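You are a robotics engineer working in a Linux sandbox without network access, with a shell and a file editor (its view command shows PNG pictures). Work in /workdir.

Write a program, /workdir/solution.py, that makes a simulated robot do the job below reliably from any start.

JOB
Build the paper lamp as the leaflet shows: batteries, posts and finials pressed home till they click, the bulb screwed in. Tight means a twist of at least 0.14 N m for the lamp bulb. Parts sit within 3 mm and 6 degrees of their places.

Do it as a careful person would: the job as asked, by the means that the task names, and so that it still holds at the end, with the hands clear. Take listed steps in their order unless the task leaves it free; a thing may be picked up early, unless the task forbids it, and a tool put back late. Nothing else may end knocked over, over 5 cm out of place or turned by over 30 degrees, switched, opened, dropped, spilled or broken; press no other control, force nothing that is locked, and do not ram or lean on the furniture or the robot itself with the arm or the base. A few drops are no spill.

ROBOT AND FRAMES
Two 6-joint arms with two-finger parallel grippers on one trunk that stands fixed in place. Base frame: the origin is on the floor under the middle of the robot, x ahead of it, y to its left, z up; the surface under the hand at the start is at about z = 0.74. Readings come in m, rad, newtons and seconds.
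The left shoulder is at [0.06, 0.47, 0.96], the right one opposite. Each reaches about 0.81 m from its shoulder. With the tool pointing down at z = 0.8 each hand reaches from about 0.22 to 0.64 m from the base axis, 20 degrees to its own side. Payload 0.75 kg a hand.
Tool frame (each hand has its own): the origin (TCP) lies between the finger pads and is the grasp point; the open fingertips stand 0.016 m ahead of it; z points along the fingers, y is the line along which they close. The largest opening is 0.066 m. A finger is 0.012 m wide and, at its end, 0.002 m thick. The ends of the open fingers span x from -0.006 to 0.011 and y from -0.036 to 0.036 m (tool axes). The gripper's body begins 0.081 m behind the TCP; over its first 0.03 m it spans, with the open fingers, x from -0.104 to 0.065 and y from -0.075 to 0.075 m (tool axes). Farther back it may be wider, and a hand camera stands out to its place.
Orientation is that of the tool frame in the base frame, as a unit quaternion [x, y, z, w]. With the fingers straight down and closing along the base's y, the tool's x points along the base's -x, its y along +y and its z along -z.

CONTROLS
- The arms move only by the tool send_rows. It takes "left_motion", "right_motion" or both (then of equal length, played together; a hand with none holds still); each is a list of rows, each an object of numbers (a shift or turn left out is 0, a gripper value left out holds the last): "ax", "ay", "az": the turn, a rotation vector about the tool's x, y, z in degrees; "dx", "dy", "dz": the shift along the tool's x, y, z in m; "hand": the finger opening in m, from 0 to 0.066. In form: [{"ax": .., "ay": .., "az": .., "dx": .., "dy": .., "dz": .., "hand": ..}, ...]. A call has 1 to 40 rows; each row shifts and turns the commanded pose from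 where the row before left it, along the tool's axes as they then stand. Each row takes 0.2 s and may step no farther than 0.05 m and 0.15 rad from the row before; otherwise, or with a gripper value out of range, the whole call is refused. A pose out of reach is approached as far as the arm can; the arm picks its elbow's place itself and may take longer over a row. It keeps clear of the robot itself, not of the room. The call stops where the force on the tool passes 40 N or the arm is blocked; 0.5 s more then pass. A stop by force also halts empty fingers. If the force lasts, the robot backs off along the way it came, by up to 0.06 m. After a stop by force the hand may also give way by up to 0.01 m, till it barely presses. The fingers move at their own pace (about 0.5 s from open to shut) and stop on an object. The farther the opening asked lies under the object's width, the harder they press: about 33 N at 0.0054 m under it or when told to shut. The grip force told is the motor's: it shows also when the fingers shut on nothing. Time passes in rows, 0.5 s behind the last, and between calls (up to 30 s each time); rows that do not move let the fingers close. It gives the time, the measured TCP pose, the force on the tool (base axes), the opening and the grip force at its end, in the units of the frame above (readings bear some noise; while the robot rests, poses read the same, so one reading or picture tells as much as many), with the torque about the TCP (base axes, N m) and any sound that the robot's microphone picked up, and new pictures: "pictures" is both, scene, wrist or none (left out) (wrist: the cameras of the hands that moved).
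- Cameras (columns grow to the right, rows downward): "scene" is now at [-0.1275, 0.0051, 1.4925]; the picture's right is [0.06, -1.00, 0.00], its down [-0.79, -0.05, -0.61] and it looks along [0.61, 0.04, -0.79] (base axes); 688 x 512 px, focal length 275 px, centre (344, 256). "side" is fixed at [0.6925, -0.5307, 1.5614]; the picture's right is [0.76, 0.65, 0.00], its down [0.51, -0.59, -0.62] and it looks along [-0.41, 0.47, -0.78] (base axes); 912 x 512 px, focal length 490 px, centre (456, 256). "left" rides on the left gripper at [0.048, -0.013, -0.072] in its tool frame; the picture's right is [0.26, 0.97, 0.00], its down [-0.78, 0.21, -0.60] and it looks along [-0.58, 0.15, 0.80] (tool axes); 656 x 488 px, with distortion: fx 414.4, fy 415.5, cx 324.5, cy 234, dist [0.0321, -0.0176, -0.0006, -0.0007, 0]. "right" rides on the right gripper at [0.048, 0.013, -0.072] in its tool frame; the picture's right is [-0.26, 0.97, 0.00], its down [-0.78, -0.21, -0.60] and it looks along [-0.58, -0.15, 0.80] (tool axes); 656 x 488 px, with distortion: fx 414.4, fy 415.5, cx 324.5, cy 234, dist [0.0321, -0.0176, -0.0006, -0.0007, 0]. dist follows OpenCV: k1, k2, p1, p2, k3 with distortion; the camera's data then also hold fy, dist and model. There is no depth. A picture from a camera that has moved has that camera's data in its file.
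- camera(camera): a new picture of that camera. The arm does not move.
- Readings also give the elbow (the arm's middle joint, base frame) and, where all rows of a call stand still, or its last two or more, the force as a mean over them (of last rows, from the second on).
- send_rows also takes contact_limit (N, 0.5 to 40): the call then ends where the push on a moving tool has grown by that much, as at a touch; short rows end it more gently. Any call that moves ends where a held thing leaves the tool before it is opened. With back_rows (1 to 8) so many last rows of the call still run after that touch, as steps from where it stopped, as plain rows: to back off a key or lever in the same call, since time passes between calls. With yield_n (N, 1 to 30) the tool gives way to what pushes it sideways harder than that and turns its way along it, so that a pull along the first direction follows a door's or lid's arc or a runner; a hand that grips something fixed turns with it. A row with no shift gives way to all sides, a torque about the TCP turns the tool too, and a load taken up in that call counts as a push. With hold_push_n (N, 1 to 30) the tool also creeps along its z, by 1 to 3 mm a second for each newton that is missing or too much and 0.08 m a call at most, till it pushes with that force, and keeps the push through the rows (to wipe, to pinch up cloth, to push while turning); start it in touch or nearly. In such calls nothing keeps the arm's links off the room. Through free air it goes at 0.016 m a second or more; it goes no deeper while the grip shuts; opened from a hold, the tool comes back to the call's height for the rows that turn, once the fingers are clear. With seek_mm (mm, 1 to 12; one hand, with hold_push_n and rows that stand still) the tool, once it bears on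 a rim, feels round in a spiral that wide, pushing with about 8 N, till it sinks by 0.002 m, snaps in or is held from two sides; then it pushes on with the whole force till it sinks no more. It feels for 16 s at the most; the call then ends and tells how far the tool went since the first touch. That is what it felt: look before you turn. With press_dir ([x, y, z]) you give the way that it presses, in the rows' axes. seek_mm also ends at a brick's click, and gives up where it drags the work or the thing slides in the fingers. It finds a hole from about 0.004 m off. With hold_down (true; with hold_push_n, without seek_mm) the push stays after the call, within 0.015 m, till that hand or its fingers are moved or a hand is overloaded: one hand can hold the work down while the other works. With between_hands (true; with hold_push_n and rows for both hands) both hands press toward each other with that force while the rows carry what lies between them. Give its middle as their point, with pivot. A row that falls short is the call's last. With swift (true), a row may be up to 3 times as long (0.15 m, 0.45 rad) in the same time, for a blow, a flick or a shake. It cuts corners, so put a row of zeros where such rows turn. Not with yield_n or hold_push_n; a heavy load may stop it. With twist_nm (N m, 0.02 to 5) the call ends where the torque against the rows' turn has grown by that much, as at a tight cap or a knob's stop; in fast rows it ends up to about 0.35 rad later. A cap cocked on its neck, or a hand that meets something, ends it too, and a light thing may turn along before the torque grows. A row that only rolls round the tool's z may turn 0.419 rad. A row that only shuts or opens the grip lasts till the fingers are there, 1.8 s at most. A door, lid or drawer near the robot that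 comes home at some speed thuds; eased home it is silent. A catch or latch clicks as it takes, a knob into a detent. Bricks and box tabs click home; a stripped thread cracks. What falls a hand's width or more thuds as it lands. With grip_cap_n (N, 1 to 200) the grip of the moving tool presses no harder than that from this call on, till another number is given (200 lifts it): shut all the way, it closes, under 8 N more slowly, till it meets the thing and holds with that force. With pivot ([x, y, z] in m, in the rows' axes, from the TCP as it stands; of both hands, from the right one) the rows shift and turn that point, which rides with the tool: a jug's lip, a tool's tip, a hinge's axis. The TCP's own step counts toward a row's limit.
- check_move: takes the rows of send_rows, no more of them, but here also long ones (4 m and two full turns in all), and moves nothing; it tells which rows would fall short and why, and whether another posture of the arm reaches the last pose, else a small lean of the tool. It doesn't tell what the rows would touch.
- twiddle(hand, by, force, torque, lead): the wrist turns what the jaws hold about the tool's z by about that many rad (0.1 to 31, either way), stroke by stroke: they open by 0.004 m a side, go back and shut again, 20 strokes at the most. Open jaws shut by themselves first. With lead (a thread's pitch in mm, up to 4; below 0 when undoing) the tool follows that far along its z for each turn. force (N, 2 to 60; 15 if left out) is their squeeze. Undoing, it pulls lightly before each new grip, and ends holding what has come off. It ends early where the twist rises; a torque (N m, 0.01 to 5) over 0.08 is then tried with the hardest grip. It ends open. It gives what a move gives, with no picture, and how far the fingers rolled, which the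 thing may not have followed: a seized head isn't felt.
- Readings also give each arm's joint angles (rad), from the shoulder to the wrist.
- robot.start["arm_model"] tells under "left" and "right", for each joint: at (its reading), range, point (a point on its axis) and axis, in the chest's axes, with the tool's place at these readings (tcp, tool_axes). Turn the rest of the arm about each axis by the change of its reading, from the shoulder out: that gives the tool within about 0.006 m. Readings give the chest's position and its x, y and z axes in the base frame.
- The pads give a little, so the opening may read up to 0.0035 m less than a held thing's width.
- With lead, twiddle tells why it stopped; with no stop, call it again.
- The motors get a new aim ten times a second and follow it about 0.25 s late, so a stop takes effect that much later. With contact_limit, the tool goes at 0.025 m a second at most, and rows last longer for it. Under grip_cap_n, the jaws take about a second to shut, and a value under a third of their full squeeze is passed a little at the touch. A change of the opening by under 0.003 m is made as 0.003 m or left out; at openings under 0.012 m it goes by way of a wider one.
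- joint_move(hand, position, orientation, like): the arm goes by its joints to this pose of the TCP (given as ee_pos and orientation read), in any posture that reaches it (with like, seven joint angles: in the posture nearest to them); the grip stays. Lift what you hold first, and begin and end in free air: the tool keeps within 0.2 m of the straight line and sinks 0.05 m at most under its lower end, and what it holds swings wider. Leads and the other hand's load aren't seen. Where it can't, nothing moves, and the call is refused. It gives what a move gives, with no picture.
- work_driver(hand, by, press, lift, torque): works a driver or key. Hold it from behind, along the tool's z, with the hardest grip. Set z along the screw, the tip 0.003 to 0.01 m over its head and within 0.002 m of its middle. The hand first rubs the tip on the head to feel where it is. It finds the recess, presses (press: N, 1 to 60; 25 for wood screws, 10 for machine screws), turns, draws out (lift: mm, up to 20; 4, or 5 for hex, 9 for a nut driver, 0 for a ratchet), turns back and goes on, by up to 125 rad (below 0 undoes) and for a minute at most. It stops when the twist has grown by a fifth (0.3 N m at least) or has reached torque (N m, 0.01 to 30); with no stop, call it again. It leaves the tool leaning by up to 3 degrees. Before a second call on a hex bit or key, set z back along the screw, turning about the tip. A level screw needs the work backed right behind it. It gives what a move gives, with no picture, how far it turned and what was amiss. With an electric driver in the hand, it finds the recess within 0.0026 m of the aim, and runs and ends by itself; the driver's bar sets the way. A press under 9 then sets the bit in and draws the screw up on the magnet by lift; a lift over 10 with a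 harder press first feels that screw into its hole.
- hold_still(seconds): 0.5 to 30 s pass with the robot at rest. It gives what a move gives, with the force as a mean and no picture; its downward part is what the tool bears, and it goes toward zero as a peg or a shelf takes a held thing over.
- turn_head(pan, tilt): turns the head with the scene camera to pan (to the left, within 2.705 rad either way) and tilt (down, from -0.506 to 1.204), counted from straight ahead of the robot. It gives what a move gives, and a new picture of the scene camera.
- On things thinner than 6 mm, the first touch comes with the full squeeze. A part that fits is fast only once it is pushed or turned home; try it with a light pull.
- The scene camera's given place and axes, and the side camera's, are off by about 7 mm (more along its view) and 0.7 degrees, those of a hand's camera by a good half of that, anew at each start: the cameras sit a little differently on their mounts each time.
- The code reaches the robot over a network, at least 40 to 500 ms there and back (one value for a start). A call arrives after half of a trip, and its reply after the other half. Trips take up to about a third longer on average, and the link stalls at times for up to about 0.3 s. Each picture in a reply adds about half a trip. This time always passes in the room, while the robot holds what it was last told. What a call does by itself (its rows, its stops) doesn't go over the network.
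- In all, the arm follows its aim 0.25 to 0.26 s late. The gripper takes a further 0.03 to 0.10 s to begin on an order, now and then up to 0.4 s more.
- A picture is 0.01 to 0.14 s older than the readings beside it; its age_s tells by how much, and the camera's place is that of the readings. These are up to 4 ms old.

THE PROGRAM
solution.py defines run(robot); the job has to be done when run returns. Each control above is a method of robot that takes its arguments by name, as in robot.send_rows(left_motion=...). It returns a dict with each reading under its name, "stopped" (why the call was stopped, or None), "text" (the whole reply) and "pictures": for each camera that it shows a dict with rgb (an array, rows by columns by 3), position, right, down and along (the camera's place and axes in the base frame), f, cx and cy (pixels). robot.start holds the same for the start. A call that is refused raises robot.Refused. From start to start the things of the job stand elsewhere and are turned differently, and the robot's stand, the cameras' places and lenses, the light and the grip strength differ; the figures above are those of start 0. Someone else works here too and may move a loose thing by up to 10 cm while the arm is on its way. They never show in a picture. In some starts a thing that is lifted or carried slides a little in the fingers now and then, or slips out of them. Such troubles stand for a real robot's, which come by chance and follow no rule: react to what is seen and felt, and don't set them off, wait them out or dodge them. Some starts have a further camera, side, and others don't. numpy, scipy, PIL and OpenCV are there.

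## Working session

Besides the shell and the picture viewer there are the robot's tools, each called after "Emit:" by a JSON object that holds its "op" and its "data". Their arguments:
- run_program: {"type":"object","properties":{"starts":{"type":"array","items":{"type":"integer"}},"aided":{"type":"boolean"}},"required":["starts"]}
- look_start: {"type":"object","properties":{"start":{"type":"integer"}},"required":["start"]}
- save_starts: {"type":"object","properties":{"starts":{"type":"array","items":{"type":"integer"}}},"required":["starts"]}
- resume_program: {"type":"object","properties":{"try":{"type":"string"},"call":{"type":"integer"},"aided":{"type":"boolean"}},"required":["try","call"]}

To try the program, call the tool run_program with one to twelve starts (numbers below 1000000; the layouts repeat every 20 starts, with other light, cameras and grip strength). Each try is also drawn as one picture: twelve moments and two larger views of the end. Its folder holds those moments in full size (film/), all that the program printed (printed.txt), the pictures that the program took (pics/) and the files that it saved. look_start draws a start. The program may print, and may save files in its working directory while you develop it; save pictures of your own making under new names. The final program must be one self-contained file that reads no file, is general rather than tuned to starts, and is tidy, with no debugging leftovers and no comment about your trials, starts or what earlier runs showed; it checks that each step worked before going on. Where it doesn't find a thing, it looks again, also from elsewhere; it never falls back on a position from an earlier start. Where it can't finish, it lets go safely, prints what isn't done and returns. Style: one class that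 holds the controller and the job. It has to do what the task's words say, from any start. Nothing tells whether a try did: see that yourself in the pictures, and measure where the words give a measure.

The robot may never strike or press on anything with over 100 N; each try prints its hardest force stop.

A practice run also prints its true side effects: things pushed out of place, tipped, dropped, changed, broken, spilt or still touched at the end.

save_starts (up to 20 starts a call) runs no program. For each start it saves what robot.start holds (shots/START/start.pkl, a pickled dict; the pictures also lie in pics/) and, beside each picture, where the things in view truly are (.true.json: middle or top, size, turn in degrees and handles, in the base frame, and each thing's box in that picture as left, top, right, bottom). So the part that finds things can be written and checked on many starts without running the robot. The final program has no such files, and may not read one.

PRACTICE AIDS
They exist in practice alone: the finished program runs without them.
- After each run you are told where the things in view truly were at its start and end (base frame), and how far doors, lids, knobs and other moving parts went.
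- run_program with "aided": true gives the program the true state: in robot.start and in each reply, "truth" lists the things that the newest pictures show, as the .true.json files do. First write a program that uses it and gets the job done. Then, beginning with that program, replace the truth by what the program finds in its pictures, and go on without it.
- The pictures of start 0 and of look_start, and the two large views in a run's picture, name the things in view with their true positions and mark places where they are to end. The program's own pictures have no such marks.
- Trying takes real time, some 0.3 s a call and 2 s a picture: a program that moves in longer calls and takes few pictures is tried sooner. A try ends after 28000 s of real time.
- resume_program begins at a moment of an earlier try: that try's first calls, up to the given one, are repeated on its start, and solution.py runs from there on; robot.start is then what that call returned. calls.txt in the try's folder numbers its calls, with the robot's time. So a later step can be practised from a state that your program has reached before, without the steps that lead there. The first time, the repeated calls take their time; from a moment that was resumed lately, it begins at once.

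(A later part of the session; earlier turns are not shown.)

```bash
cd /workdir; cat src/dev.py src/draw.py src/exp8.py tools/dry.py tools/dryall.sh tools/lagfit3.py tools/fine.py
```

```text
import sys, time, pickle, os, traceback
cv2.setNumThreads(1)
np.set_printoptions(precision=4,suppress=True,linewidth=220)
def fmt(x):
    if isinstance(x,(float,np.floating)): return f'{x:.4g}'
    if isinstance(x,np.ndarray): return np.array2string(x,precision=4,separator=' ')
    return str(x)
class Spy:
    def __init__(s,r): s.r=r; s.n=0
    def __getattr__(s,k):
        f=getattr(s.r,k)
        if k in('start','Refused') or not callable(f): return f
        def g(**a): s.n+=1; s.last=f(**a); return s.last
        return g
class Dev(LampBuilder):
    def __init__(self,robot):
        self.out=open('dev.txt','w',buffering=1); self.log=[]; self.clock=0; self.calls=0; self.shot=0; self.t0=time.time(); self.overlays=True
        super().__init__(Spy(robot))
    def note(self,*a): print(f'[{self.robot.n} {self.clock:.0f}]',*map(fmt,a),file=self.out)
    def snap(self,arm):
        self.calls+=1; return super().snap(arm)
    def locate_kit(self):
        self.calls+=1; r=super().locate_kit(); self.note('kit',inverse(self.stand)[:3,3],support(r)[0]); return r
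    def send(self,arm,rows,**o):
        q0=arm.joints.copy(); aim=arm.aim.copy()
        try: r=super().send(arm,rows,**o)
        except Trouble as e: self.calls+=1; self.note('SHORT',arm.name,self.robot.last['text'].split('\n')[-2:],arm.joints); raise
        self.calls+=(len(rows)+39)//40; self.clock=r['clock']; self.reply=r
        self.log.append(dict(h=arm.name,q0=q0,aim0=aim,rows=rows,q=arm.joints.copy(),o=o,T=arm.tool.T.copy(),r={k:v for k,v in r.items() if k!='pictures'}))
        extra=[l for l in r['text'].split('\n') if not l.startswith(('left_','right_','chest','head','clock','left joints','right joints'))]
        extra=[l for l in extra if l.strip()]
        if extra or r["stopped"]: self.note('REPLY',arm.name,r['stopped'],'|'.join(extra))
        return r
    def measure_mount(self,arm):
        r=super().measure_mount(arm); self.note('mount',arm.name,support(r)[0],(offset(arm.mount,arm.camera.T)*1e3).round(1)); return r
    def register(self,views,focus=()):
        T0=[v.arm.tool.T.copy() for v in views]; F0=[p.T.copy() for p in focus]
        r=super().register(views,focus); self.shot+=1
        self.note('see',self.shot,*[f'{v.arm.name} {(offset(T,v.arm.tool.T)*1e3).round(1)}' for v,T in zip(views,T0)],np.round(support(r),2),*[f'{p.model.name} {np.round(support(r,[p]),2)} {(offset(T,p.T)*1e3).round(1)}' for p,T in zip(focus,F0)])
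        if self.overlays:
            for seen in r.sights: cv2.imwrite(f'see{self.shot:03d}_{seen.view.arm.name}.jpg',draw(seen,1.5),[1,88])
        self.log.append(dict(shot=self.shot,views=[dict(call=self.robot.n-len(views)+i+1,h=v.arm.name,C=placed(v.camera),bodies=[(b.model.name,placed(b)) for b in self.bodies()]) for i,v in enumerate(views)]))
        return r
    def state(self,arm,tag,goal=None):
        r=self.reply; h=arm.name
        self.note(tag,h,'at',(arm.tool.T[:3,3]*1e3).round(1),*([] if goal is None else ['miss',((arm.tool.T[:3,3]-goal[:3,3])*1e3).round(1),(logm(arm.tool.T[:3,:3]@goal[:3,:3].T)*1e3).round(0)]),'F',r[h+'_force'],'T',r[h+'_wrist_torque'],'w',r[h+'_grip_width'],r[h+'_grip_force'])
    twist={}; strokes=2
    def anchor(self,arm):
        q=arm.joints.copy(); super().anchor(arm); self.calls+=1; self.note('anchor',arm.name,((arm.joints-q)*1e3).round(1),((arm.aim-arm.joints)*1e3).round(1))
    def squeeze(self,stroke): return 22
    def bulb_note(self,tag,arm):
        r=self.robot.camera(camera='scene'); self.calls+=1
        th=r.get('truth',[]); th=th.get('things',[]) if isinstance(th,dict) else th
        self.note('TRUTH',tag,*[f"{t['name']} {t['centre']} {t['yaw']} {t['tilt']}" for t in th if t['name'] in('lamp bulb','lamp base')],'w',arm.width)
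    def save(self):
        import resource
        self.note('cpu',time.process_time(),'real',time.time()-self.t0,'MB',resource.getrusage(0).ru_maxrss//1024)
        pickle.dump(self.log,open('log.pkl','wb'))
    def checkpoint(self,name):
        self.calls=self.robot.n
        d={k:v for k,v in vars(self).items() if k not in('robot','out','log')}
        models={id(m):k for k,m in globals().items() if isinstance(m,Record) and hasattr(m,'boxes')}; models.update({id(m):f'FINGERS[{i}]' for i,m in enumerate(FINGERS)})
        class P(pickle.Pickler):
            def persistent_id(s,o): return models.get(id(o))
        with open(f'state_{name}.pkl','wb') as f: P(f).dump(d)
        self.note('CHECKPOINT',name,'call',self.calls)
    @classmethod
    def restore(cls,robot,path):
        class U(pickle.Unpickler):
            def persistent_load(s,k): return eval(k)
        self=cls.__new__(cls); vars(self).update(U(open(path,'rb')).load())
        self.robot=Spy(robot); self.robot.n=self.calls; self.out=open('dev.txt','w',buffering=1); self.log=[]; self.t0=time.time()
        return self
def guarded(b,f):
    try: f(b)
    except Exception: b.note(traceback.format_exc()); print(traceback.format_exc()[-300:])
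    b.save()
def draw(seen,scale=1,rot=True,gamma=0.7):
    im=(255*(seen.view.rgb[...,::-1]/255.)**gamma).astype('u1').copy()
    im=cv2.resize(im,None,fx=scale,fy=scale,interpolation=cv2.INTER_CUBIC if scale>1 else cv2.INTER_AREA)
    uv,_=project(seen,[]); good=getattr(seen,'good',np.zeros(len(uv)))
    for (u,v),g,d in zip((uv+0.5)*scale-0.5,good,seen.differs):
        c=((0,255,0) if d else (255,255,0)) if g>0.3 else ((0,0,255) if d else (255,0,255))
        iu,iv=int(round(u)),int(round(v))
        if 0<=iu<im.shape[1]-1 and 0<=iv<im.shape[0]-1: im[iv:iv+1+(scale>1.2),iu:iu+1+(scale>1.2)]=c
    return im[::-1,::-1].copy() if rot else im
def sheet(ims,cols,name='/workdir/v/a.png',labels=None):
    H=max(i.shape[0] for i in ims);W=max(i.shape[1] for i in ims)
    ims=[cv2.copyMakeBorder(i,0,H-i.shape[0],0,W-i.shape[1],0) for i in ims]
    for im,l in zip(ims,labels or []): cv2.putText(im,str(l),(5,18),0,0.55,(0,255,255),2)
    while len(ims)%cols: ims.append(np.zeros_like(ims[0]))
    cv2.imwrite(name,np.vstack([np.hstack(ims[i:i+cols]) for i in range(0,len(ims),cols)]))
START=int(os.getcwd().split('start')[-1])
def exp(b):
    b.survey(); b.checkpoint('survey')
    kinds=(BATTERY,BULB,POST,PANEL,FRAME,FINIAL,ROOF)
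    if 'DRY' in globals():
        if len(sys.argv)>3: b.draw_base((float(sys.argv[3]),float(sys.argv[4])))
    elif START%20==5: kinds=(BULB,); b.strokes=15
    else: kinds=(POST,PANEL,FRAME,FINIAL,ROOF)
    if START==5: b.twist=dict(twist_nm=0.15)
    if START==25: Dev.squeeze=lambda s,k: 10 if k<10 else (14,18,22,28,200,200)[k-10]
    for kind in kinds:
        for k in range(len(kind.seats)):
            b.install(kind,k); b.checkpoint(kind.name+str(k))
def run(robot): guarded(Dev(robot),exp)
# kinematic dry run from the true places: dry.py START [NCHARS] [dx dy]
import pickle,sys,os,json,glob
K=int(sys.argv[1]); d='/tmp/dry/start'+sys.argv[1]; os.makedirs(d,exist_ok=True); os.chdir(d)
exec(compile(open('/workdir/solution.py').read(),'/workdir/solution.py','exec'))
class Fake:
    class Refused(Exception): pass
    def __init__(s,k):
        s.start=pickle.load(open(f'/workdir/shots/{k}/start.pkl','rb')); s.r={k:v for k,v in s.start.items() if k not in('pictures','arm_model')}; s.r['text']=''
        s.sh={h:shift(0.06,-SIDE[h]*0.47,0.96) for h in SIDE}; s.T={h:forward(SIDE[h],np.delete(s.start[h+'_joint angles'],2)) for h in SIDE}
    def joint_move(s,**k): return dict(s.r)
    def camera(s,camera): return {'pictures':{camera:s.start['pictures'][camera]}}
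    def send_rows(s,left_motion=None,right_motion=None,**k):
        for h,rows in(('left',left_motion),('right',right_motion)):
            for r in rows or []:
                d=np.array([r.get(k,0) for k in('dx','dy','dz','ax','ay','az')],float); d[3:]=np.radians(d[3:]); s.T[h]=s.T[h]@nudge(d); s.r['clock']+=0.2
                if 'hand' in r: s.r[h+'_grip_width']=r['hand'] or s.kind.width
            s.r[h+'_ee_pos']=(s.sh[h]@s.T[h])[:3,3]; s.r[h+'_joint angles']=np.insert(backward(SIDE[h],s.T[h]),2,0)
        s.r['clock']+=0.7
        return dict(s.r)
DEAD_BAND*=0; LAGS*=0; STIFFNESS*=1e6
def look(s,*a,**k): s.robot.r.r['clock']+=0.3*len(a); s.pics=getattr(s,'pics',0)+len(a); s.clicked=True; return Record(good=True)
Dev.look=look; Dev.borne_out=lambda *a:True
og=Dev.grasp
def grasp(s,arm,part,grip): s.robot.r.kind=part.model; return og(s,arm,part,grip)
Dev.grasp=grasp
def survey(s):
    if 'STATE' in os.environ:
        o=Dev.restore(s.robot.r,'/workdir/runs/'+os.environ['STATE']); keep={k:getattr(s,k) for k in('robot','out','berth')}; vars(s).update(vars(o)); vars(s).update(keep)
        for arm in s.arms: arm.lags=LAGS.copy(); arm.anchored=True; arm.aim=arm.joints; s.robot.r.T[arm.name]=forward(arm.side,arm.joints)
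        return
    th={}
    for f in glob.glob(f'/workdir/shots/{K}/pics/*.true.json'):
        for t in json.load(open(f))['things']: th[t['name'],tuple(t['centre'])]=t
    fr=[t for t in th.values() if t['name']=='top frame'][0]['centre']; s.stand=shift(-fr[0],0.22-fr[1],-TABLE_HEIGHT)
    for kind,T in LAYOUT: s.add_part(kind,T.copy(),variances(kind.play))
    s.base=s.parts[0]
    for t in th.values():
        kind={'lamp roof':ROOF,'lamp bulb':BULB,'lamp battery':BATTERY,'brass finial':FINIAL}.get(t['name'])
        if kind:
            yaw=np.radians(t['yaw']); rng=np.random.default_rng(K+len(s.parts)+int(os.environ.get('SEED',0))*100)
            for i in range(50):
                R=rz(yaw if t['tilt']<5 else yaw+rng.choice([-1,1])*np.pi/2 if kind is BATTERY else rng.uniform(0,7))@ry(np.radians(t['tilt']))
                T=pose(R,apply(s.stand,t['centre']))@shift(0,0,-t['size'][2]/2)
                if gap(moved(T,shell(kind.boxes,0.01)),s.without_ground(s.surroundings(s.left,other_arm=False)))>0: break
            s.add_part(kind,T,np.eye(6)*1e-6)
    if s.wanted(): s.add_part(FINIAL,pose(rz(K)@LYING,(0.07,-0.43,0.005)) if K in(3,7,9,14) else shift(0.07,-0.33,0),np.eye(6)*1e-6)
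    for arm in s.arms: arm.tool.T=s.tool_at(arm,arm.joints)
    for arm in s.arms: s.park(arm)
Dev.survey=survey
on=Dev.note
Dev.note=lambda s,*a: on(s,*a) if a[0] not in('misfit','closed','at part','pressed') else None
DRY=True
run(Fake(K))
print(open('dev.txt').read()[-int(sys.argv[2]):])
#!/bin/bash
# dryall.sh "starts" [dx dy]
cd /workdir
echo $1 | tr ' ' '\n' | xargs -P2 -I{} sh -c "python3 tools/dry.py {} 1 $2 $3 >/dev/null 2>&1"
for k in $1; do echo "$k: $(grep -c TAKE /tmp/dry/start$k/dev.txt) takes $(grep -c 'STEP lay' /tmp/dry/start$k/dev.txt) lay $(grep -c 'STEP pass' /tmp/dry/start$k/dev.txt) pass $(grep -c 'no observer' /tmp/dry/start$k/dev.txt) noobs | $(grep -E '^(Trouble|[A-Za-z]*Error)' /tmp/dry/start$k/dev.txt) | $(grep TAKE /tmp/dry/start$k/dev.txt | tail -1 | cut -d' ' -f3-4) | $(tail -1 /tmp/dry/start$k/dev.txt)"; done
import sys,pickle,glob
exec(open('/workdir/tools/base.py').read())
np.set_printoptions(precision=1,suppress=True,linewidth=200,formatter={'float':lambda x:f'{x:6.1f}'})
def grav(s,q,m=(1.0,0.9,0.9)):
    T,p,a=chain(s,q); coms=[(p[1]+p[2])/2,(p[2]+p[3])/2,p[3]+0.08*T[:3,2]]
    out=np.zeros(6)
    for k,(c,mm) in enumerate(zip(coms,m)):
        for j in range((2,3,6)[k]): out[j]+=a[j]@np.cross(c-p[j],[0,0,-9.81*mm])
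    return out
def aims(e):
    s=SIDE[e['h']]; T=forward(s,e['aim0']); qs=[e['aim0']]
    for r in e['rows'][::-1]:
        d=np.array([r.get(k,0) for k in('dx','dy','dz','ax','ay','az')],float); d[3:]=np.radians(d[3:]); T=T@inverse(nudge(d)); qs.append(backward(s,T))
    return np.array(qs[::-1])
if __name__=='__main__':
  j=int(sys.argv[1])
  for run in sys.argv[2:]:
    L=[e for e in pickle.load(open(f'/workdir/runs/{run}/log.pkl','rb')) if 'rows' in e]
    for h in HANDS:
        s=SIDE[h]; E=[e for e in L if e['h']==h]; R=[]
        for e,n in zip(E,E[1:]):
            if 'out of reach' in e['r']['text'] or e['r']['stopped']: break
            A=aims(e)[:,j]; d=np.diff(A); d=d[np.abs(d)>1e-5]
            if len(d)<2: continue
            k=len(d)-1
            while k>0 and d[k-1]*d[-1]>0: k-=1
            if abs(d[k:].sum())<3*DEAD_BAND[j]+0.01 or abs(e['q'][j]-e['q0'][j])<0.01: continue
            R.append((np.sign(d[-1]),grav(s,e['q'])[j],d[-1]*1e3,(e['aim0']-e['q'])[j]*1e3,(e['aim0']-n['q0'])[j]*1e3,n['r']['clock']-e['r']['clock']-0.2*len(n['rows']),sum(not r for r in e['rows']),e['r']['clock']))
        print(run,h,'dir grav lastrow lag lag_later dt rest clock')
        for r in sorted(R): print(np.array(r))
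import sys,pickle,glob
exec(open('/workdir/tools/base.py').read())
run=sys.argv[1]; t0,t1=map(float,sys.argv[2:4])
L=[e for e in pickle.load(open(f'/workdir/runs/{run}/log.pkl','rb')) if 'rows' in e]
np.set_printoptions(precision=1,suppress=True,linewidth=200,formatter={'float':lambda x:f'{x:6.1f}'})
for e in L:
    if not t0<=e['r']['clock']<=t1: continue
    s=SIDE[e['h']]
    T=forward(s,e['aim0']); qs=[e['aim0']]
    for r in e['rows'][::-1]:
        d=np.array([r.get(k,0) for k in('dx','dy','dz','ax','ay','az')],float); d[3:]=np.radians(d[3:]); T=T@inverse(nudge(d)); qs.append(backward(s,T))
    qs=qs[::-1]
    print(e['h'],e['r']['clock'],len(e['rows']),'q0',e['q0'].round(2).tolist(),'F',e['r'][e['h']+'_force'])
    for q in (qs if len(qs)<12 else qs[:1]+qs[-5:]): print('     aim',(q-e['q0'])*1e3)
    print('     got',(e['q']-e['q0'])*1e3,' lag',(e['aim0']-e['q'])*1e3, 'dxyz',(forward(s,e['q'])-forward(s,e['q0']))[:3,3]*1e3)
```

```bash
cd /workdir; sed -n 222,265p src/core.py; cat tools/panelreach.py tools/base.py; cat tools/lagfit4.py; cat src/exp10.py
```

```text
        return [kind for kind, count in STOCK if sum(part.model is kind for part in self.parts) < count]

    def discover(self, view):
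        """Seeks the missing parts in patches of their colour that the model does not explain."""
        _, bodies, _ = self.scene(view, [])
        grid = np.stack(np.meshgrid(*(np.arange(1.0, n - 1, 3) for n in view.size)), -1)
        material = cast(view, bodies, grid.reshape(-1, 2))[1].reshape(grid.shape[:2])
        if (material == MATERIAL['mat']).sum() < 300:
            return
        view.balance = np.median(sample(view.tone, grid)[material == MATERIAL['mat']], 0)
        likely = unlikeness(view, grid).argmin(-1)
        C = placed(view.camera)
        for kind in self.wanted():
            mask = (likely == MATERIAL[kind.colour]) & np.isin(material, (MATERIAL['mat'], MATERIAL['table']))
            mask = cv2.morphologyEx(mask.astype(np.uint8), cv2.MORPH_OPEN, np.ones((2, 2), np.uint8), anchor=(0, 0))
            _, _, stats, middles = cv2.connectedComponentsWithStats(mask)
            for area, middle in sorted(zip(stats[1:, 4], middles[1:] * 3 + 2.5), key=lambda patch: -patch[0])[:8]:
                ray = C[:3, :3] @ np.r_[(middle - view.centre) / view.f, 1]
                depth = (0.01 - C[2, 3]) / min(ray[2], -1e-6)
                spot = C[:3, 3] + depth * ray
                in_bounds = -0.3 < spot[0] < 0.14 and -0.52 < spot[1] < 0.45
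                if in_bounds and 0.25 < area * (3 * depth / view.f[0]) ** 2 / kind.area < 2.5 and among(kind, self.wanted()):
                    self.identify(view, kind, ray)

    def identify(self, view, kind, ray):
        """Tries a part in each way of resting on this line of sight, and enters the one that fits the picture."""
        _, bodies, _ = self.scene(view, [])
        eye = placed(view.camera)[:3, 3]
        spot = eye + ray * (0.01 - eye[2]) / ray[2]
        ground = 0.0 if -0.24 < spot[0] < 0.1 and abs(spot[1]) < 0.41 else TABLE_TOP
        patch = surround(view, bodies, spot, kind.radius + 0.012)
        best, most = None, 0.0
        for R, height, turns in kind.rests:
            heart = eye + ray * (ground + height - eye[2]) / ray[2]

            def trial(x):
                return node(pose(rz(x[2]) @ R, heart + [x[0], x[1], 0]) @ shift(*-np.array(kind.heart)), model=kind)

            def gain(x):
                return explains(patch, trial(x))[0]

            x = np.array([0, 0, max(turns, key=lambda turn: gain((0, 0, turn)))], float)
            x, gained = climb(gain, x, np.array([0.004, 0.004, 0.16 * (len(turns) > 1)]))
            if gained > most:
exec(open('/workdir/tools/base.py').read())
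# grips on a panel that are free at the seat
seat=PANEL.seats[0]
things=obstacles([(shift(x,y,0.013),POST.boxes) for x,y in CORNERS*PITCH]+[(s,PANEL.boxes) for s in PANEL.seats[1:]])
ok=[]
for n,(bonus,G) in enumerate(PANEL.grips):
    T=seat@G
    room=min(gap(moved(T,moved(shift(*(0.0045*T[2,:3])),fingers_skin(PANEL.opening))),things),gap(moved(T,GRIPPER_SKIN),things))
    if room>0.0025: ok.append(G); print(n,apply(G,PAD)[0].round(3),np.arccos(-G[2,2]).round(1),G[2,0]>0,round(room,4),end=' | ')
print()
def ease(B,kind,grips):
    out=[]
    for seat in kind.seats:
        out.append(max(min(slack(q) if q[2]>ELBOW_OFFSET+0.05 else -1 for h in (0,kind.hover+0.02) for q in [backward(s,inverse(shift(0.06,-s*0.47,0.96))@shift(0,0,h)@B@seat@W@G)]) for s in (-1,1) for W in kind.ways for G in grips))
    return np.array(out)
for x in (0.44,0.49,0.51,0.545,0.59):
  for y in (0,0.05):
    print(x,y,*[ease(pose(rz(t),(x,y,0.749)),PANEL,ok).round(2) for t in (0,0.15,0.3,0.45,-0.3)])
import pickle,sys,time,json,glob
def load(*names):
    for f in names: exec(compile(open(f'/workdir/src/{f}.py').read(),f'/workdir/src/{f}.py','exec'),globals())
load('kin','vision','model','ways')
np.set_printoptions(precision=4,suppress=True,linewidth=200)
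HANDS=('left','right')
exec(open('/workdir/src/draw.py').read())
def picture_file(run,call):
    cams=[int(l.split()[0]) for l in open(f'/workdir/runs/{run}/calls.txt') if l.split()[-1]=='camera']
    files=sorted(f for f in glob.glob(f'/workdir/runs/{run}/pics/*.png') if '/000_' not in f)
    files.sort(key=lambda f:int(f.split('/')[-1].split('_')[0]))
    return files[cams.index(call)-len(cams)]
exec(open('/workdir/tools/lagfit3.py').read().split("if __name__")[0])
from scipy.optimize import least_squares
D=[[] for _ in range(6)]
for ri,run in enumerate(sys.argv[1:]):
    L=[e for e in pickle.load(open(f'/workdir/runs/{run}/log.pkl','rb')) if 'rows' in e]
    for h in HANDS:
        s=SIDE[h]
        for e in [e for e in L if e['h']==h][1:]:
            if 'out of reach' in e['r']['text'] or e['r']['stopped']: break
            if sum(not r for r in e['rows'])>=2: continue
            AA=aims(e); g=grav(s,e['q'])
            if len(AA)<3: continue
            for j in range(6):
                d=np.diff(AA[:,j]); d=d[np.abs(d)>1e-5]
                if len(d)<2 or abs(d[-1])>0.04 or (np.sign(d)!=np.sign(d[-1]))[1:].any(): continue
                if (e['q'][j]-e['q0'][j])*np.sign(d[-1])<0.012: continue
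                D[j].append((np.sign(d[-1]),g[j],(e['aim0']-e['q'])[j]*1e3,ri*2+(s>0),abs(d[-1])*1e3))
for j in range(6):
    d,g,y,who,v=np.array(D[j]).T
    A=np.c_[np.ones(len(d)),g,d,d*np.abs(g),d*v]
    x=least_squares(lambda x:np.r_[A@x-y,0.05*x],np.zeros(5),loss='soft_l1',f_scale=2).x
    r=y-A@x
    print(j,len(d),'mid %.1f %+.2f g  half %.1f %+.2f|g| %+.2f v'%tuple(x),'mad',(1.48*np.median(np.abs(r))).round(1),'by arm mid',np.array([np.median(r[who==w]) for w in np.unique(who) if (who==w).sum()>12]),'half',np.array([np.median((r*d)[who==w]) for w in np.unique(who) if (who==w).sum()>12]))
def run(robot):
    b=Dev(robot); log=[]
    aim={a.name:a.aim.copy() for a in b.arms}
    def go(qs,tag):
        rows={}
        for a in b.arms:
            rows[a.name+'_motion']=[]
            for q in qs:
                rows[a.name+'_motion']+=rows_between(a.side,aim[a.name],q); aim[a.name]=q
        n=max(map(len,rows.values()))
        for r in rows.values(): r+=[{} for _ in range(n-len(r))]
        r=robot.send_rows(**rows,pictures='none'); rec(r,tag,n)
    def rec(r,tag,n):
        b.take_readings(r)
        log.append(dict(tag=tag,n=n,t=r['clock'],aim=aim['left'].copy(),q=[a.joints.copy() for a in b.arms],raw=[np.delete(r[h+'_joint angles'],2) for h in SIDE],w=[np.r_[r[h+'_force'],r[h+'_wrist_torque']] for h in SIDE],text=r['text'] if 'out of' in r['text'] else ''))
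    def hold(s,tag): rec(robot.hold_still(seconds=s),tag,0)
    P=[np.array(p) for p in([0.3,0.55,1.0,-0.8,0.8,1.3],[0.3,0.15,1.6,0.4,1.2,-0.5])]
    go([np.array([0.5,0.0,1.4,0,1.5,0.5])],'go')
    for a in b.arms: a.aim=aim[a.name].copy(); b.anchor(a)
    for p in P:
        go([p],'go'); hold(1,'hold')
        step=np.array([2,8,4,3,3,3])*1e-3
        q=p.copy()
        for d in (1,-1,1):
            for k in range(12):
                q=q+d*step; go([q],'hyst')
            hold(2,'hold')
        for n in (1,2,4,8):
            for d in(-1,1):
                q1=q+d*step*10; go(list(np.linspace(q,q1,n+1)[1:]),f'speed{n}'); q=q1; hold(0.5,'hold'); hold(1,'hold')
    pickle.dump(log,open('log.pkl','wb'))
```

View /workdir/start0/pics/000_side.png

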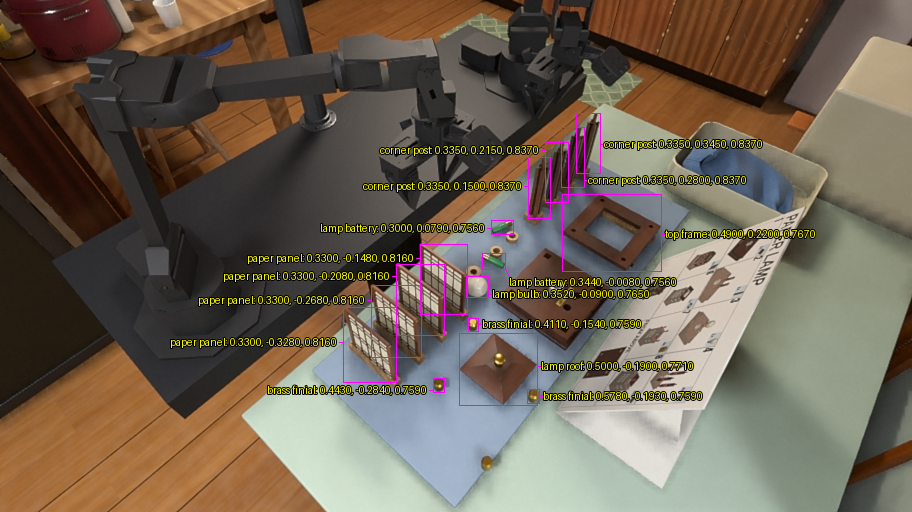

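View /workdir/v/b.png

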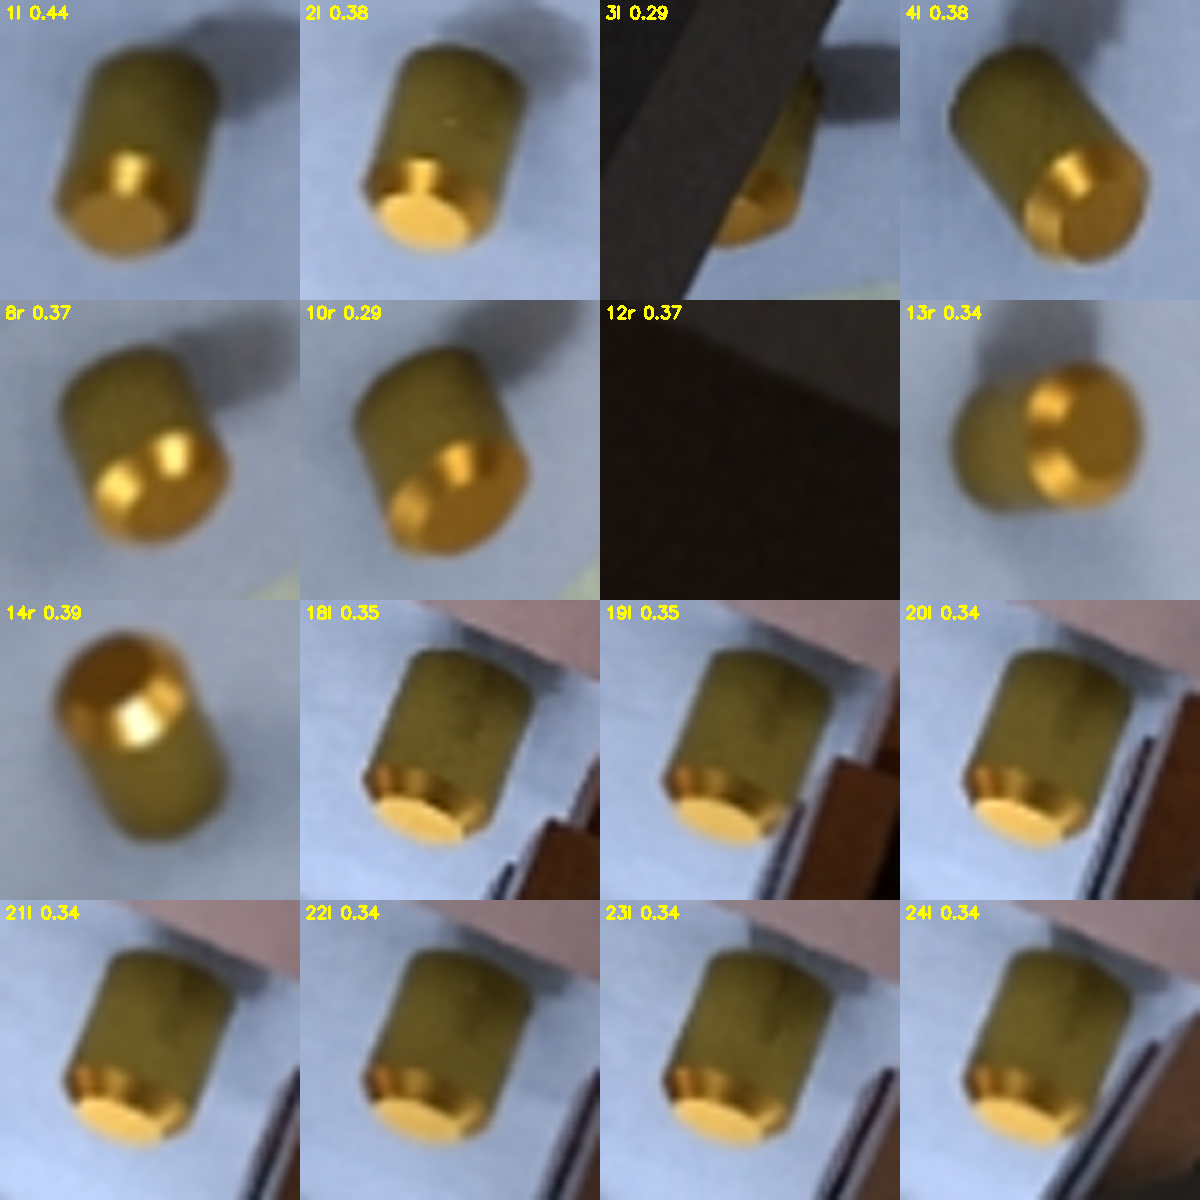

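```bash
cd /workdir; ls runs | tail -22 | tr '\n' ' '; for r in 013_start5 013_start25; do echo; echo $r; grep -E "stroke|TRUTH after|regrip|REPLY" runs/$r/dev.txt | cut -c1-210; done; grep -h REPLY runs/01[23]*/dev.txt | cut -d' ' -f4- | sed 's/[0-9.]\+/N/g' | sort | uniq -c | sort -rn | head -20
```

```text
008_start1 009_start0 009_start1 009_start2 009_start5 009_start8 010_start0 010_start2 011_start0 011_start1 011_start2 011_start5 011_start7 012_start0 013_start2 013_start25 013_start5 013_start7 013_start8 014_start0 014_start21 014_start42 
013_start5
[80 148] TRUTH after lamp bulb [0.49, 0.0, 0.822] -46.0 0 w 0.0385
[84 154] regrip right 18 [ 0.      0.5646 -0.8253]
[94 180] stroke 22 19 [1.9, 2.4, 16.6] [-0.19, 0.2, -0.2] tool [0.3091 0.1406 0.0282] lag [ -2.9948   7.6128 -13.8823  10.1946  15.5734   2.6213]
[95 180] TRUTH after lamp bulb [0.489, 0.0, 0.822] -150.0 0 w 0.0384
[108 204] stroke 22 19 [-13.9, -23.9, 14.6] [0.23, 0.04, 0.19] tool [-0.2834  0.0958 -0.0331] lag [ -4.9799  11.1824 -23.5215  18.771   18.4639 -13.1003]
[109 204] TRUTH after lamp bulb [0.488, 0.0, 0.821] 105.0 0 w 0.0384
[122 228] stroke 22 19 [-12.7, -21.9, 13.9] [0.34, 0.05, 0.2] tool [-0.3737  0.1338  0.0231] lag [ -5.5712  16.9274 -35.3706  19.5406  22.2818 -12.9274]
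[123 228] TRUTH after lamp bulb [0.488, 0.0, 0.82] 1.0 0 w 0.0385
[135 250] stroke 22 19 [-11.1, -21.4, 13.7] [0.33, -0.13, 0.26] tool [-0.4375 -0.0434 -0.009 ] lag [ -4.5678  10.8768 -21.6407  15.0553  13.13    -4.5384]
[136 250] TRUTH after lamp bulb [0.488, -0.001, 0.819] -103.0 0 w 0.0386
[148 273] stroke 22 19 [-12.0, -19.7, 14.0] [0.08, -0.13, 0.25] tool [-0.2354 -0.1041 -0.1399] lag [ -4.4472  12.2371 -26.287   17.4978  13.8882 -10.488 ]
[149 273] TRUTH after lamp bulb [0.488, -0.001, 0.818] 154.0 0 w 0.0385
[162 299] stroke 22 19 [-9.7, -18.8, 13.3] [0.39, -0.05, 0.23] tool [-0.4508  0.0507  0.0408] lag [ -5.1456  10.1299 -21.7745  18.1506  11.0465  -4.1845]
[163 299] TRUTH after lamp bulb [0.488, -0.001, 0.818] 50.0 0 w 0.0384
[176 322] stroke 22 19 [-14.3, -23.0, 15.6] [0.32, 0.08, 0.18] tool [-0.3402  0.158   0.0224] lag [ -5.5544   7.0478 -16.5278  21.6931  14.0108  -4.7725]
[177 322] TRUTH after lamp bulb [0.486, -0.001, 0.817] -55.0 0 w 0.0385
[190 348] stroke 22 19 [-11.6, -21.0, 13.8] [0.31, -0.18, 0.23] tool [-0.4154 -0.0937  0.0066] lag [ -4.8935   7.3603 -14.9286  17.6231  11.7638  -4.5183]
[191 348] TRUTH after lamp bulb [0.485, -0.001, 0.816] -160.0 0 w 0.0386
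[204 372] stroke 22 19 [-11.1, -19.5, 13.7] [0.34, -0.16, 0.21] tool [-0.4226 -0.0705  0.0414] lag [ -5.1616   8.4337 -18.6034  17.6955   8.9347  -8.3526]
[205 372] TRUTH after lamp bulb [0.485, -0.002, 0.815] 96.0 0 w 0.0386
[218 400] stroke 22 19 [-10.7, -19.3, 15.3] [0.2, -0.28, 0.12] tool [-0.2867 -0.2189  0.0515] lag [ -4.3088  19.8316 -41.0156  18.7714  21.3226  -5.078 ]
[219 400] TRUTH after lamp bulb [0.485, -0.001, 0.814] -8.0 0 w 0.0385
[232 426] stroke 22 19 [-8.6, -16.6, 9.7] [0.35, -0.25, 0.55] tool [-0.6431 -0.1645 -0.2165] lag [  2.7992   4.1151   5.3254  20.522  -12.4653 -10.7799]
[233 426] TRUTH after lamp bulb [0.487, -0.001, 0.814] -60.0 0 w 0.0385
[246 452] stroke 22 19 [-10.6, -18.9, 9.3] [0.32, -0.23, 0.62] tool [-0.6523 -0.1599 -0.2977] lag [  0.5824  15.5459 -10.5535  30.899    3.0484 -28.8294]
[247 452] TRUTH after lamp bulb [0.487, -0.001, 0.814] -60.0 0 w 0.0385
[260 476] stroke 22 19 [-10.1, -18.9, 8.2] [0.39, -0.08, 0.6] tool [-0.6722  0.0123 -0.2578] lag [  1.9545  12.8142   0.2742  22.7136  -3.9485 -16.2169]
[261 476] TRUTH after lamp bulb [0.487, -0.002, 0.814] -60.0 0 w 0.0385
[274 503] stroke 22 19 [-9.4, -18.3, 8.1] [0.19, -0.26, 0.54] tool [-0.5092 -0.2138 -0.3005] lag [ -1.0325  16.949   -7.6121  26.6673   4.189  -21.5981]
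[275 503] TRUTH after lamp bulb [0.486, -0.002, 0.814] -60.0 0 w 0.0385

013_start25
[81 134] TRUTH after lamp bulb [0.491, 0.001, 0.822] -46.0 0 w 0.0389
[85 138] regrip right 21 [-0.1667  0.6223 -0.7648]
[92 157] stroke 10 21 [-8.5, -18.6, 10.4] [0.26, -0.26, 0.29] tool [-0.4216 -0.2028 -0.0209] lag [-1.9259  8.9117 -5.1052 19.7345  4.7629  5.3055]
[93 157] TRUTH after lamp bulb [0.491, 0.001, 0.822] -162.0 0 w 0.0389
[106 179] stroke 10 21 [-9.6, -17.8, 11.3] [0.21, -0.26, 0.33] tool [-0.4091 -0.2127 -0.0892] lag [-3.3121  3.2269  0.97   22.6133  2.0986  2.2365]
[107 179] TRUTH after lamp bulb [0.491, 0.0, 0.821] 86.0 0 w 0.0389
[119 198] stroke 10 21 [-8.6, -17.7, 9.8] [0.27, -0.11, 0.29] tool [-0.4065 -0.0524 -0.0339] lag [-3.5654  4.0443  3.3853 25.4945 -2.4831  0.7599]
[120 198] TRUTH after lamp bulb [0.491, 0.0, 0.82] -29.0 0 w 0.0389
[132 219] stroke 10 21 [-8.4, -17.2, 10.6] [0.33, -0.22, 0.34] tool [-0.4966 -0.1603 -0.0233] lag [ -3.6239  -3.0853  20.378   19.6495 -14.6215   6.5348]
[133 219] TRUTH after lamp bulb [0.491, 0.0, 0.819] -144.0 0 w 0.0389
[146 236] REPLY right stopped in row 6 (right hand): the held thing left the tool; the commanded pose is now the measured one stopped in row 6 (right hand): the held thing left the tool; the commanded pose is n
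[146 236] stroke 10 21 [-16.3, -13.9, 1.1] [0.16, -0.02, -0.14] tool [ 0.1227 -0.1558  0.0793] lag [ -387.5638     0.7923    54.9381  1368.5815   -18.455  -2857.3516]
[147 236] TRUTH after lamp bulb [0.489, -0.001, 0.819] -148.0 0 w 0.0274
[160 261] stroke 10 21 [-7.5, -19.8, 6.8] [0.29, -0.24, 0.36] tool [-0.485  -0.1809 -0.0583] lag [ -6.0956 -14.0845  27.0018  17.6609 -20.0744   4.4308]
[161 261] TRUTH after lamp bulb [0.489, 0.001, 0.818] 107.0 0 w 0.0386
[174 282] stroke 10 21 [-12.9, -24.0, 9.9] [0.17, -0.14, 0.3] tool [-0.3438 -0.0996 -0.102 ] lag [-5.3375 -1.7991  1.691  22.0103  0.0371 -5.9684]
[175 282] TRUTH after lamp bulb [0.489, 0.001, 0.817] -6.0 0 w 0.0389
[188 303] stroke 10 21 [-8.7, -21.0, 9.0] [0.24, -0.12, 0.26] tool [-0.3653 -0.0731 -0.0283] lag [ -5.4913 -16.2752  30.5279  14.9741 -23.4345   8.2885]
[189 303] TRUTH after lamp bulb [0.49, 0.001, 0.816] -123.0 0 w 0.0389
[202 323] stroke 10 21 [-11.6, -23.3, 8.8] [0.18, -0.16, 0.27] tool [-0.3322 -0.1222 -0.0747] lag [-7.1179 -8.0488 15.2747 19.7174 -6.4818  2.8541]
[203 323] TRUTH after lamp bulb [0.489, 0.0, 0.815] 124.0 0 w 0.0389
[215 343] stroke 10 21 [-10.7, -22.4, 8.6] [0.25, -0.19, 0.27] tool [-0.3889 -0.14   -0.0259] lag [-5.9491 -8.1912 15.973  23.4324 -8.9763  0.1163]
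[216 343] TRUTH after lamp bulb [0.489, 0.0, 0.815] 11.0 0 w 0.0389
[229 364] stroke 14 21 [-7.1, -19.9, 6.5] [0.23, 0.01, 0.46] tool [-0.471   0.0548 -0.1995] lag [ -3.7888  -8.6751  24.2956  18.7481 -15.2223  -4.3249]
[230 364] TRUTH after lamp bulb [0.489, 0.0, 0.814] -46.0 0 w 0.0389
[243 384] stroke 18 21 [-7.1, -20.1, 5.5] [0.14, -0.15, 0.65] tool [-0.5482 -0.1262 -0.3849] lag [ -2.5226 -14.7844  40.9472  11.3002 -26.3612 -10.0374]
[244 384] TRUTH after lamp bulb [0.488, -0.002, 0.814] -46.0 0 w 0.0386
[257 404] stroke 22 21 [-8.2, -21.4, 6.6] [0.23, 0.0, 0.72] tool [-0.6429  0.031  -0.3962] lag [ -4.4096 -11.2047  28.7357  19.3313 -17.5374 -24.335 ]
[258 404] TRUTH after lamp bulb [0.487, -0.003, 0.814] -47.0 0 w 0.0386
[271 424] stroke 28 21 [-8.8, -21.5, 8.4] [0.24, 0.05, 0.84] tool [-0.7224  0.0965 -0.4842] lag [ -1.7578 -14.071   31.3405  18.5079 -19.2643 -18.922 ]
[272 424] TRUTH after lamp bulb [0.483, -0.003, 0.814] -56.0 0 w 0.0383
      5 right None heard: snap
      5 left None heard: snap
      1 right stopped in row N (right hand): the held thing left the tool; the commanded pose is now the measured one stopped in row N (right hand): the held thing left the tool; the commanded pose is now the measured one
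      1 right stopped in row N (right hand): the force on the tool passed its limit at N N (the readings are from after the stop); the commanded pose is now the measured one stops so far: N, the hardest at N N|stopped in row N (right hand): the force on the tool passed its limit at N N (the readings are from after the stop); the commanded pose is now the measured one
      1 right None heard: pop
```

```bash
cd /workdir; grep -h " kit " runs/01[1-3]*/dev.txt | tr '\n' ' '; for r in runs/01[23]*; do grep -q -E "pop|passed its" $r/dev.txt && { echo; echo $r; grep -E -B7 -A3 "pop|passed its" $r/dev.txt | cut -c1-200; }; done; grep -h " see " runs/013_start2/dev.txt | grep -oE "(post|panel|frame|finial|roof) \[ *[0-9.]+ +[0-9.]+ *\]" | awk '{gsub(/[\[\]]/,""); a[$1]=a[$1]" "$2} END{for(k in a) print k,a[k]}' | cut -c1-420
```

```text
[1 0] kit [0.5044 0.0006 0.7469] 0.8595 [1 0] kit [ 0.4867 -0.0435  0.748 ] 0.8673 [1 0] kit [0.4902 0.0052 0.7516] 0.8757 [1 0] kit [0.5013 0.0095 0.7479] 0.8593 [1 0] kit [ 0.4444 -0.0033  0.7476] 0.7582 [1 0] kit [0.4902 0.0052 0.7516] 0.8767 [1 0] kit [0.4881 0.0006 0.7511] 0.8912 [1 0] kit [0.5013 0.0094 0.7479] 0.8582 [1 0] kit [ 0.4444 -0.0033  0.7476] 0.759 [1 0] kit [ 0.5001 -0.0092  0.7507] 0.8631 
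runs/013_start2
[628 975] see 145 left [ 0.1  0.1  0.1 -0.  -0.3 -0.7] right [-0.5 -0.2  0.3 -0.1 -0.1  0.5] [  0.68 499.74] finial [ 0.57 76.87] [-0.  -0.1  0.  -5.2  0.2 -0. ]
[628 975] misfit finial [-0.6 -1.1  2.7] [-28.  -9.  37.]
[628 975] misfit finial [-0.6 -1.1  2.7] [-28.  -9.  37.]
[631 978] see 146 left [ 0.  -0.1  0.   0.  -0.2 -0.2] right [-0.2 -0.1 -0.   0.1 -0.3  0.2] [  0.69 498.88] finial [ 0.57 76.19] [-0.  -0.1  0.1 -0.7  0.   0. ]
[632 981] pressed 12 [1.0, -0.5, 20.6] [0.17, 0.33, 0.05] False
[635 982] see 147 left [-0.  -0.1  0.   0.  -0.1 -0.3] right [ 0.1 -0.1  0.1 -0.   0.1  0.1] [  0.6  474.48] finial [ 0.61 53.96] [-0.  -0.1  0.2  1.6  0.3 -0.1]
[635 982] misfit finial [ 2.5 -2.2 -0.4] [-27. -13.  49.]
[636 985] REPLY right None heard: pop
[636 985] pressed 16.8 [-4.8, -2.4, 22.5] [0.6, -0.18, -0.19] False
[639 986] see 148 left [ 0.1 -0.  -0.   0.  -0.2 -0.5] right [-0.1 -0.   0.1  0.1  0.3  0.2] [  0.58 484.35] finial [ 0.26 52.2 ] [ 0.   0.4  0.3 -1.5 -0.1  0. ]
[641 986] see 149 left [ 0.  -0.   0.  -0.  -0.2 -0.3] right [-0.1 -0.1  0.1 -0.1 -0.1 -0. ] [  0.61 497.71] finial [ 0.58 70.46] [-0.   1.3  5.3 45.9  0.4  0. ]

runs/013_start8
[46 63] see 14 right [-1.3 -0.7 -0.6 -1.3 -3.6 -0.6] [  0.89 799.67]
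[47 70] CHECKPOINT survey call 47
[47 70] TAKE post [-0.1551  0.1501  0.001 ] right z [ 0.      0.7833 -0.6216] at [0.     0.0031 0.0475] flip False seat 3.36
[49 81] see 15 right [-0.8  1.   0.1 -3.6 -1.6  2.2] [  0.68 599.99] post [  0.71 122.99] [ 0.1 -0.  -0.  -1.4 -2.  -1.2]
[51 83] see 16 right [-0.1 -0.  -0.1 -0.3  0.4  0.3] [  0.61 519.96] post [ 0.68 84.42] [ 0.   0.   0.  -1.2 -0.1 -1.8]
[53 86] at part right [ 0.9047  0.4433 -0.0588]
[54 87] closed 0.019
[55 89] REPLY right stopped in row 7 (right hand): the force on the tool passed its limit at 40 N (the readings are from after the stop); the commanded pose is now the measured one stops so far: 1, th
[56 89] see 17 right [-0.3 -0.8 -0.4  0.8 -0.2  0.6] [  0.43 394.4 ] post [ 0.39 68.56] [-0.8  2.9 -0.2 74.3 22.   1.1]
[56 89] STEP seat right 1.722
[56 89] Traceback (most recent call last):
finial  0.99 0.91 0.65 0.79 0.75 0.71 0.79 0.54 0.72 0.83 0.65 0.67 0.63 0.62 0.58 0.61 0.6 0.57 0.57 0.61 0.26 0.58 0.58 0.62 0.44 0.82 0.67 0.65 0.67 0.66 0.61 0.56 0.58 0.72 0.68 0.63 0.75 0.67 0.66 0.64 0.62 0.4 0.61
panel  0.55 0.52 0.67 0.73 0.75 0.78 0.78 0.81 0.86 0.85 0.74 0.73 0.35 0.4 0.6 0.58 0.46 0.5 0.56 0.46 0.49 0.52 0.59 0.53 0.54 0.58 0.6 0.63 0.74 0.69 0.76 0.83 0.34 0.42 0.42 0.6 0.69 0.68 0.68 0.64 0.57 0.76 0.78 0.68 0.58 0.48 0.45 0.61 0.58 0.6 0.6 0.7 0.62 0.57 0.61 0.54
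frame  0.7 0.66 0.61 0.74 0.75 0.71 0.72 0.77
roof  0.78 0.77 0.72 0.58 0.61 0.38 0.48
post  0.66 0.69 0.67 0.75 0.7 0.72 0.78 0.81 0.36 0.18 0.6 0.7 0.12 0.8 0.48 0.56 0.7 0.7 0.52 0.55 0.52 0.87 0.72 0.36 0.65 0.63 0.75 0.75 0.79 0.76 0.77 0.8 0.75 0.55 0.59 0.6 0.54 0.65 0.73 0.89 0.6 0.41 0.63 0.74 0.74 0.71 0.78 0.73 0.94
```

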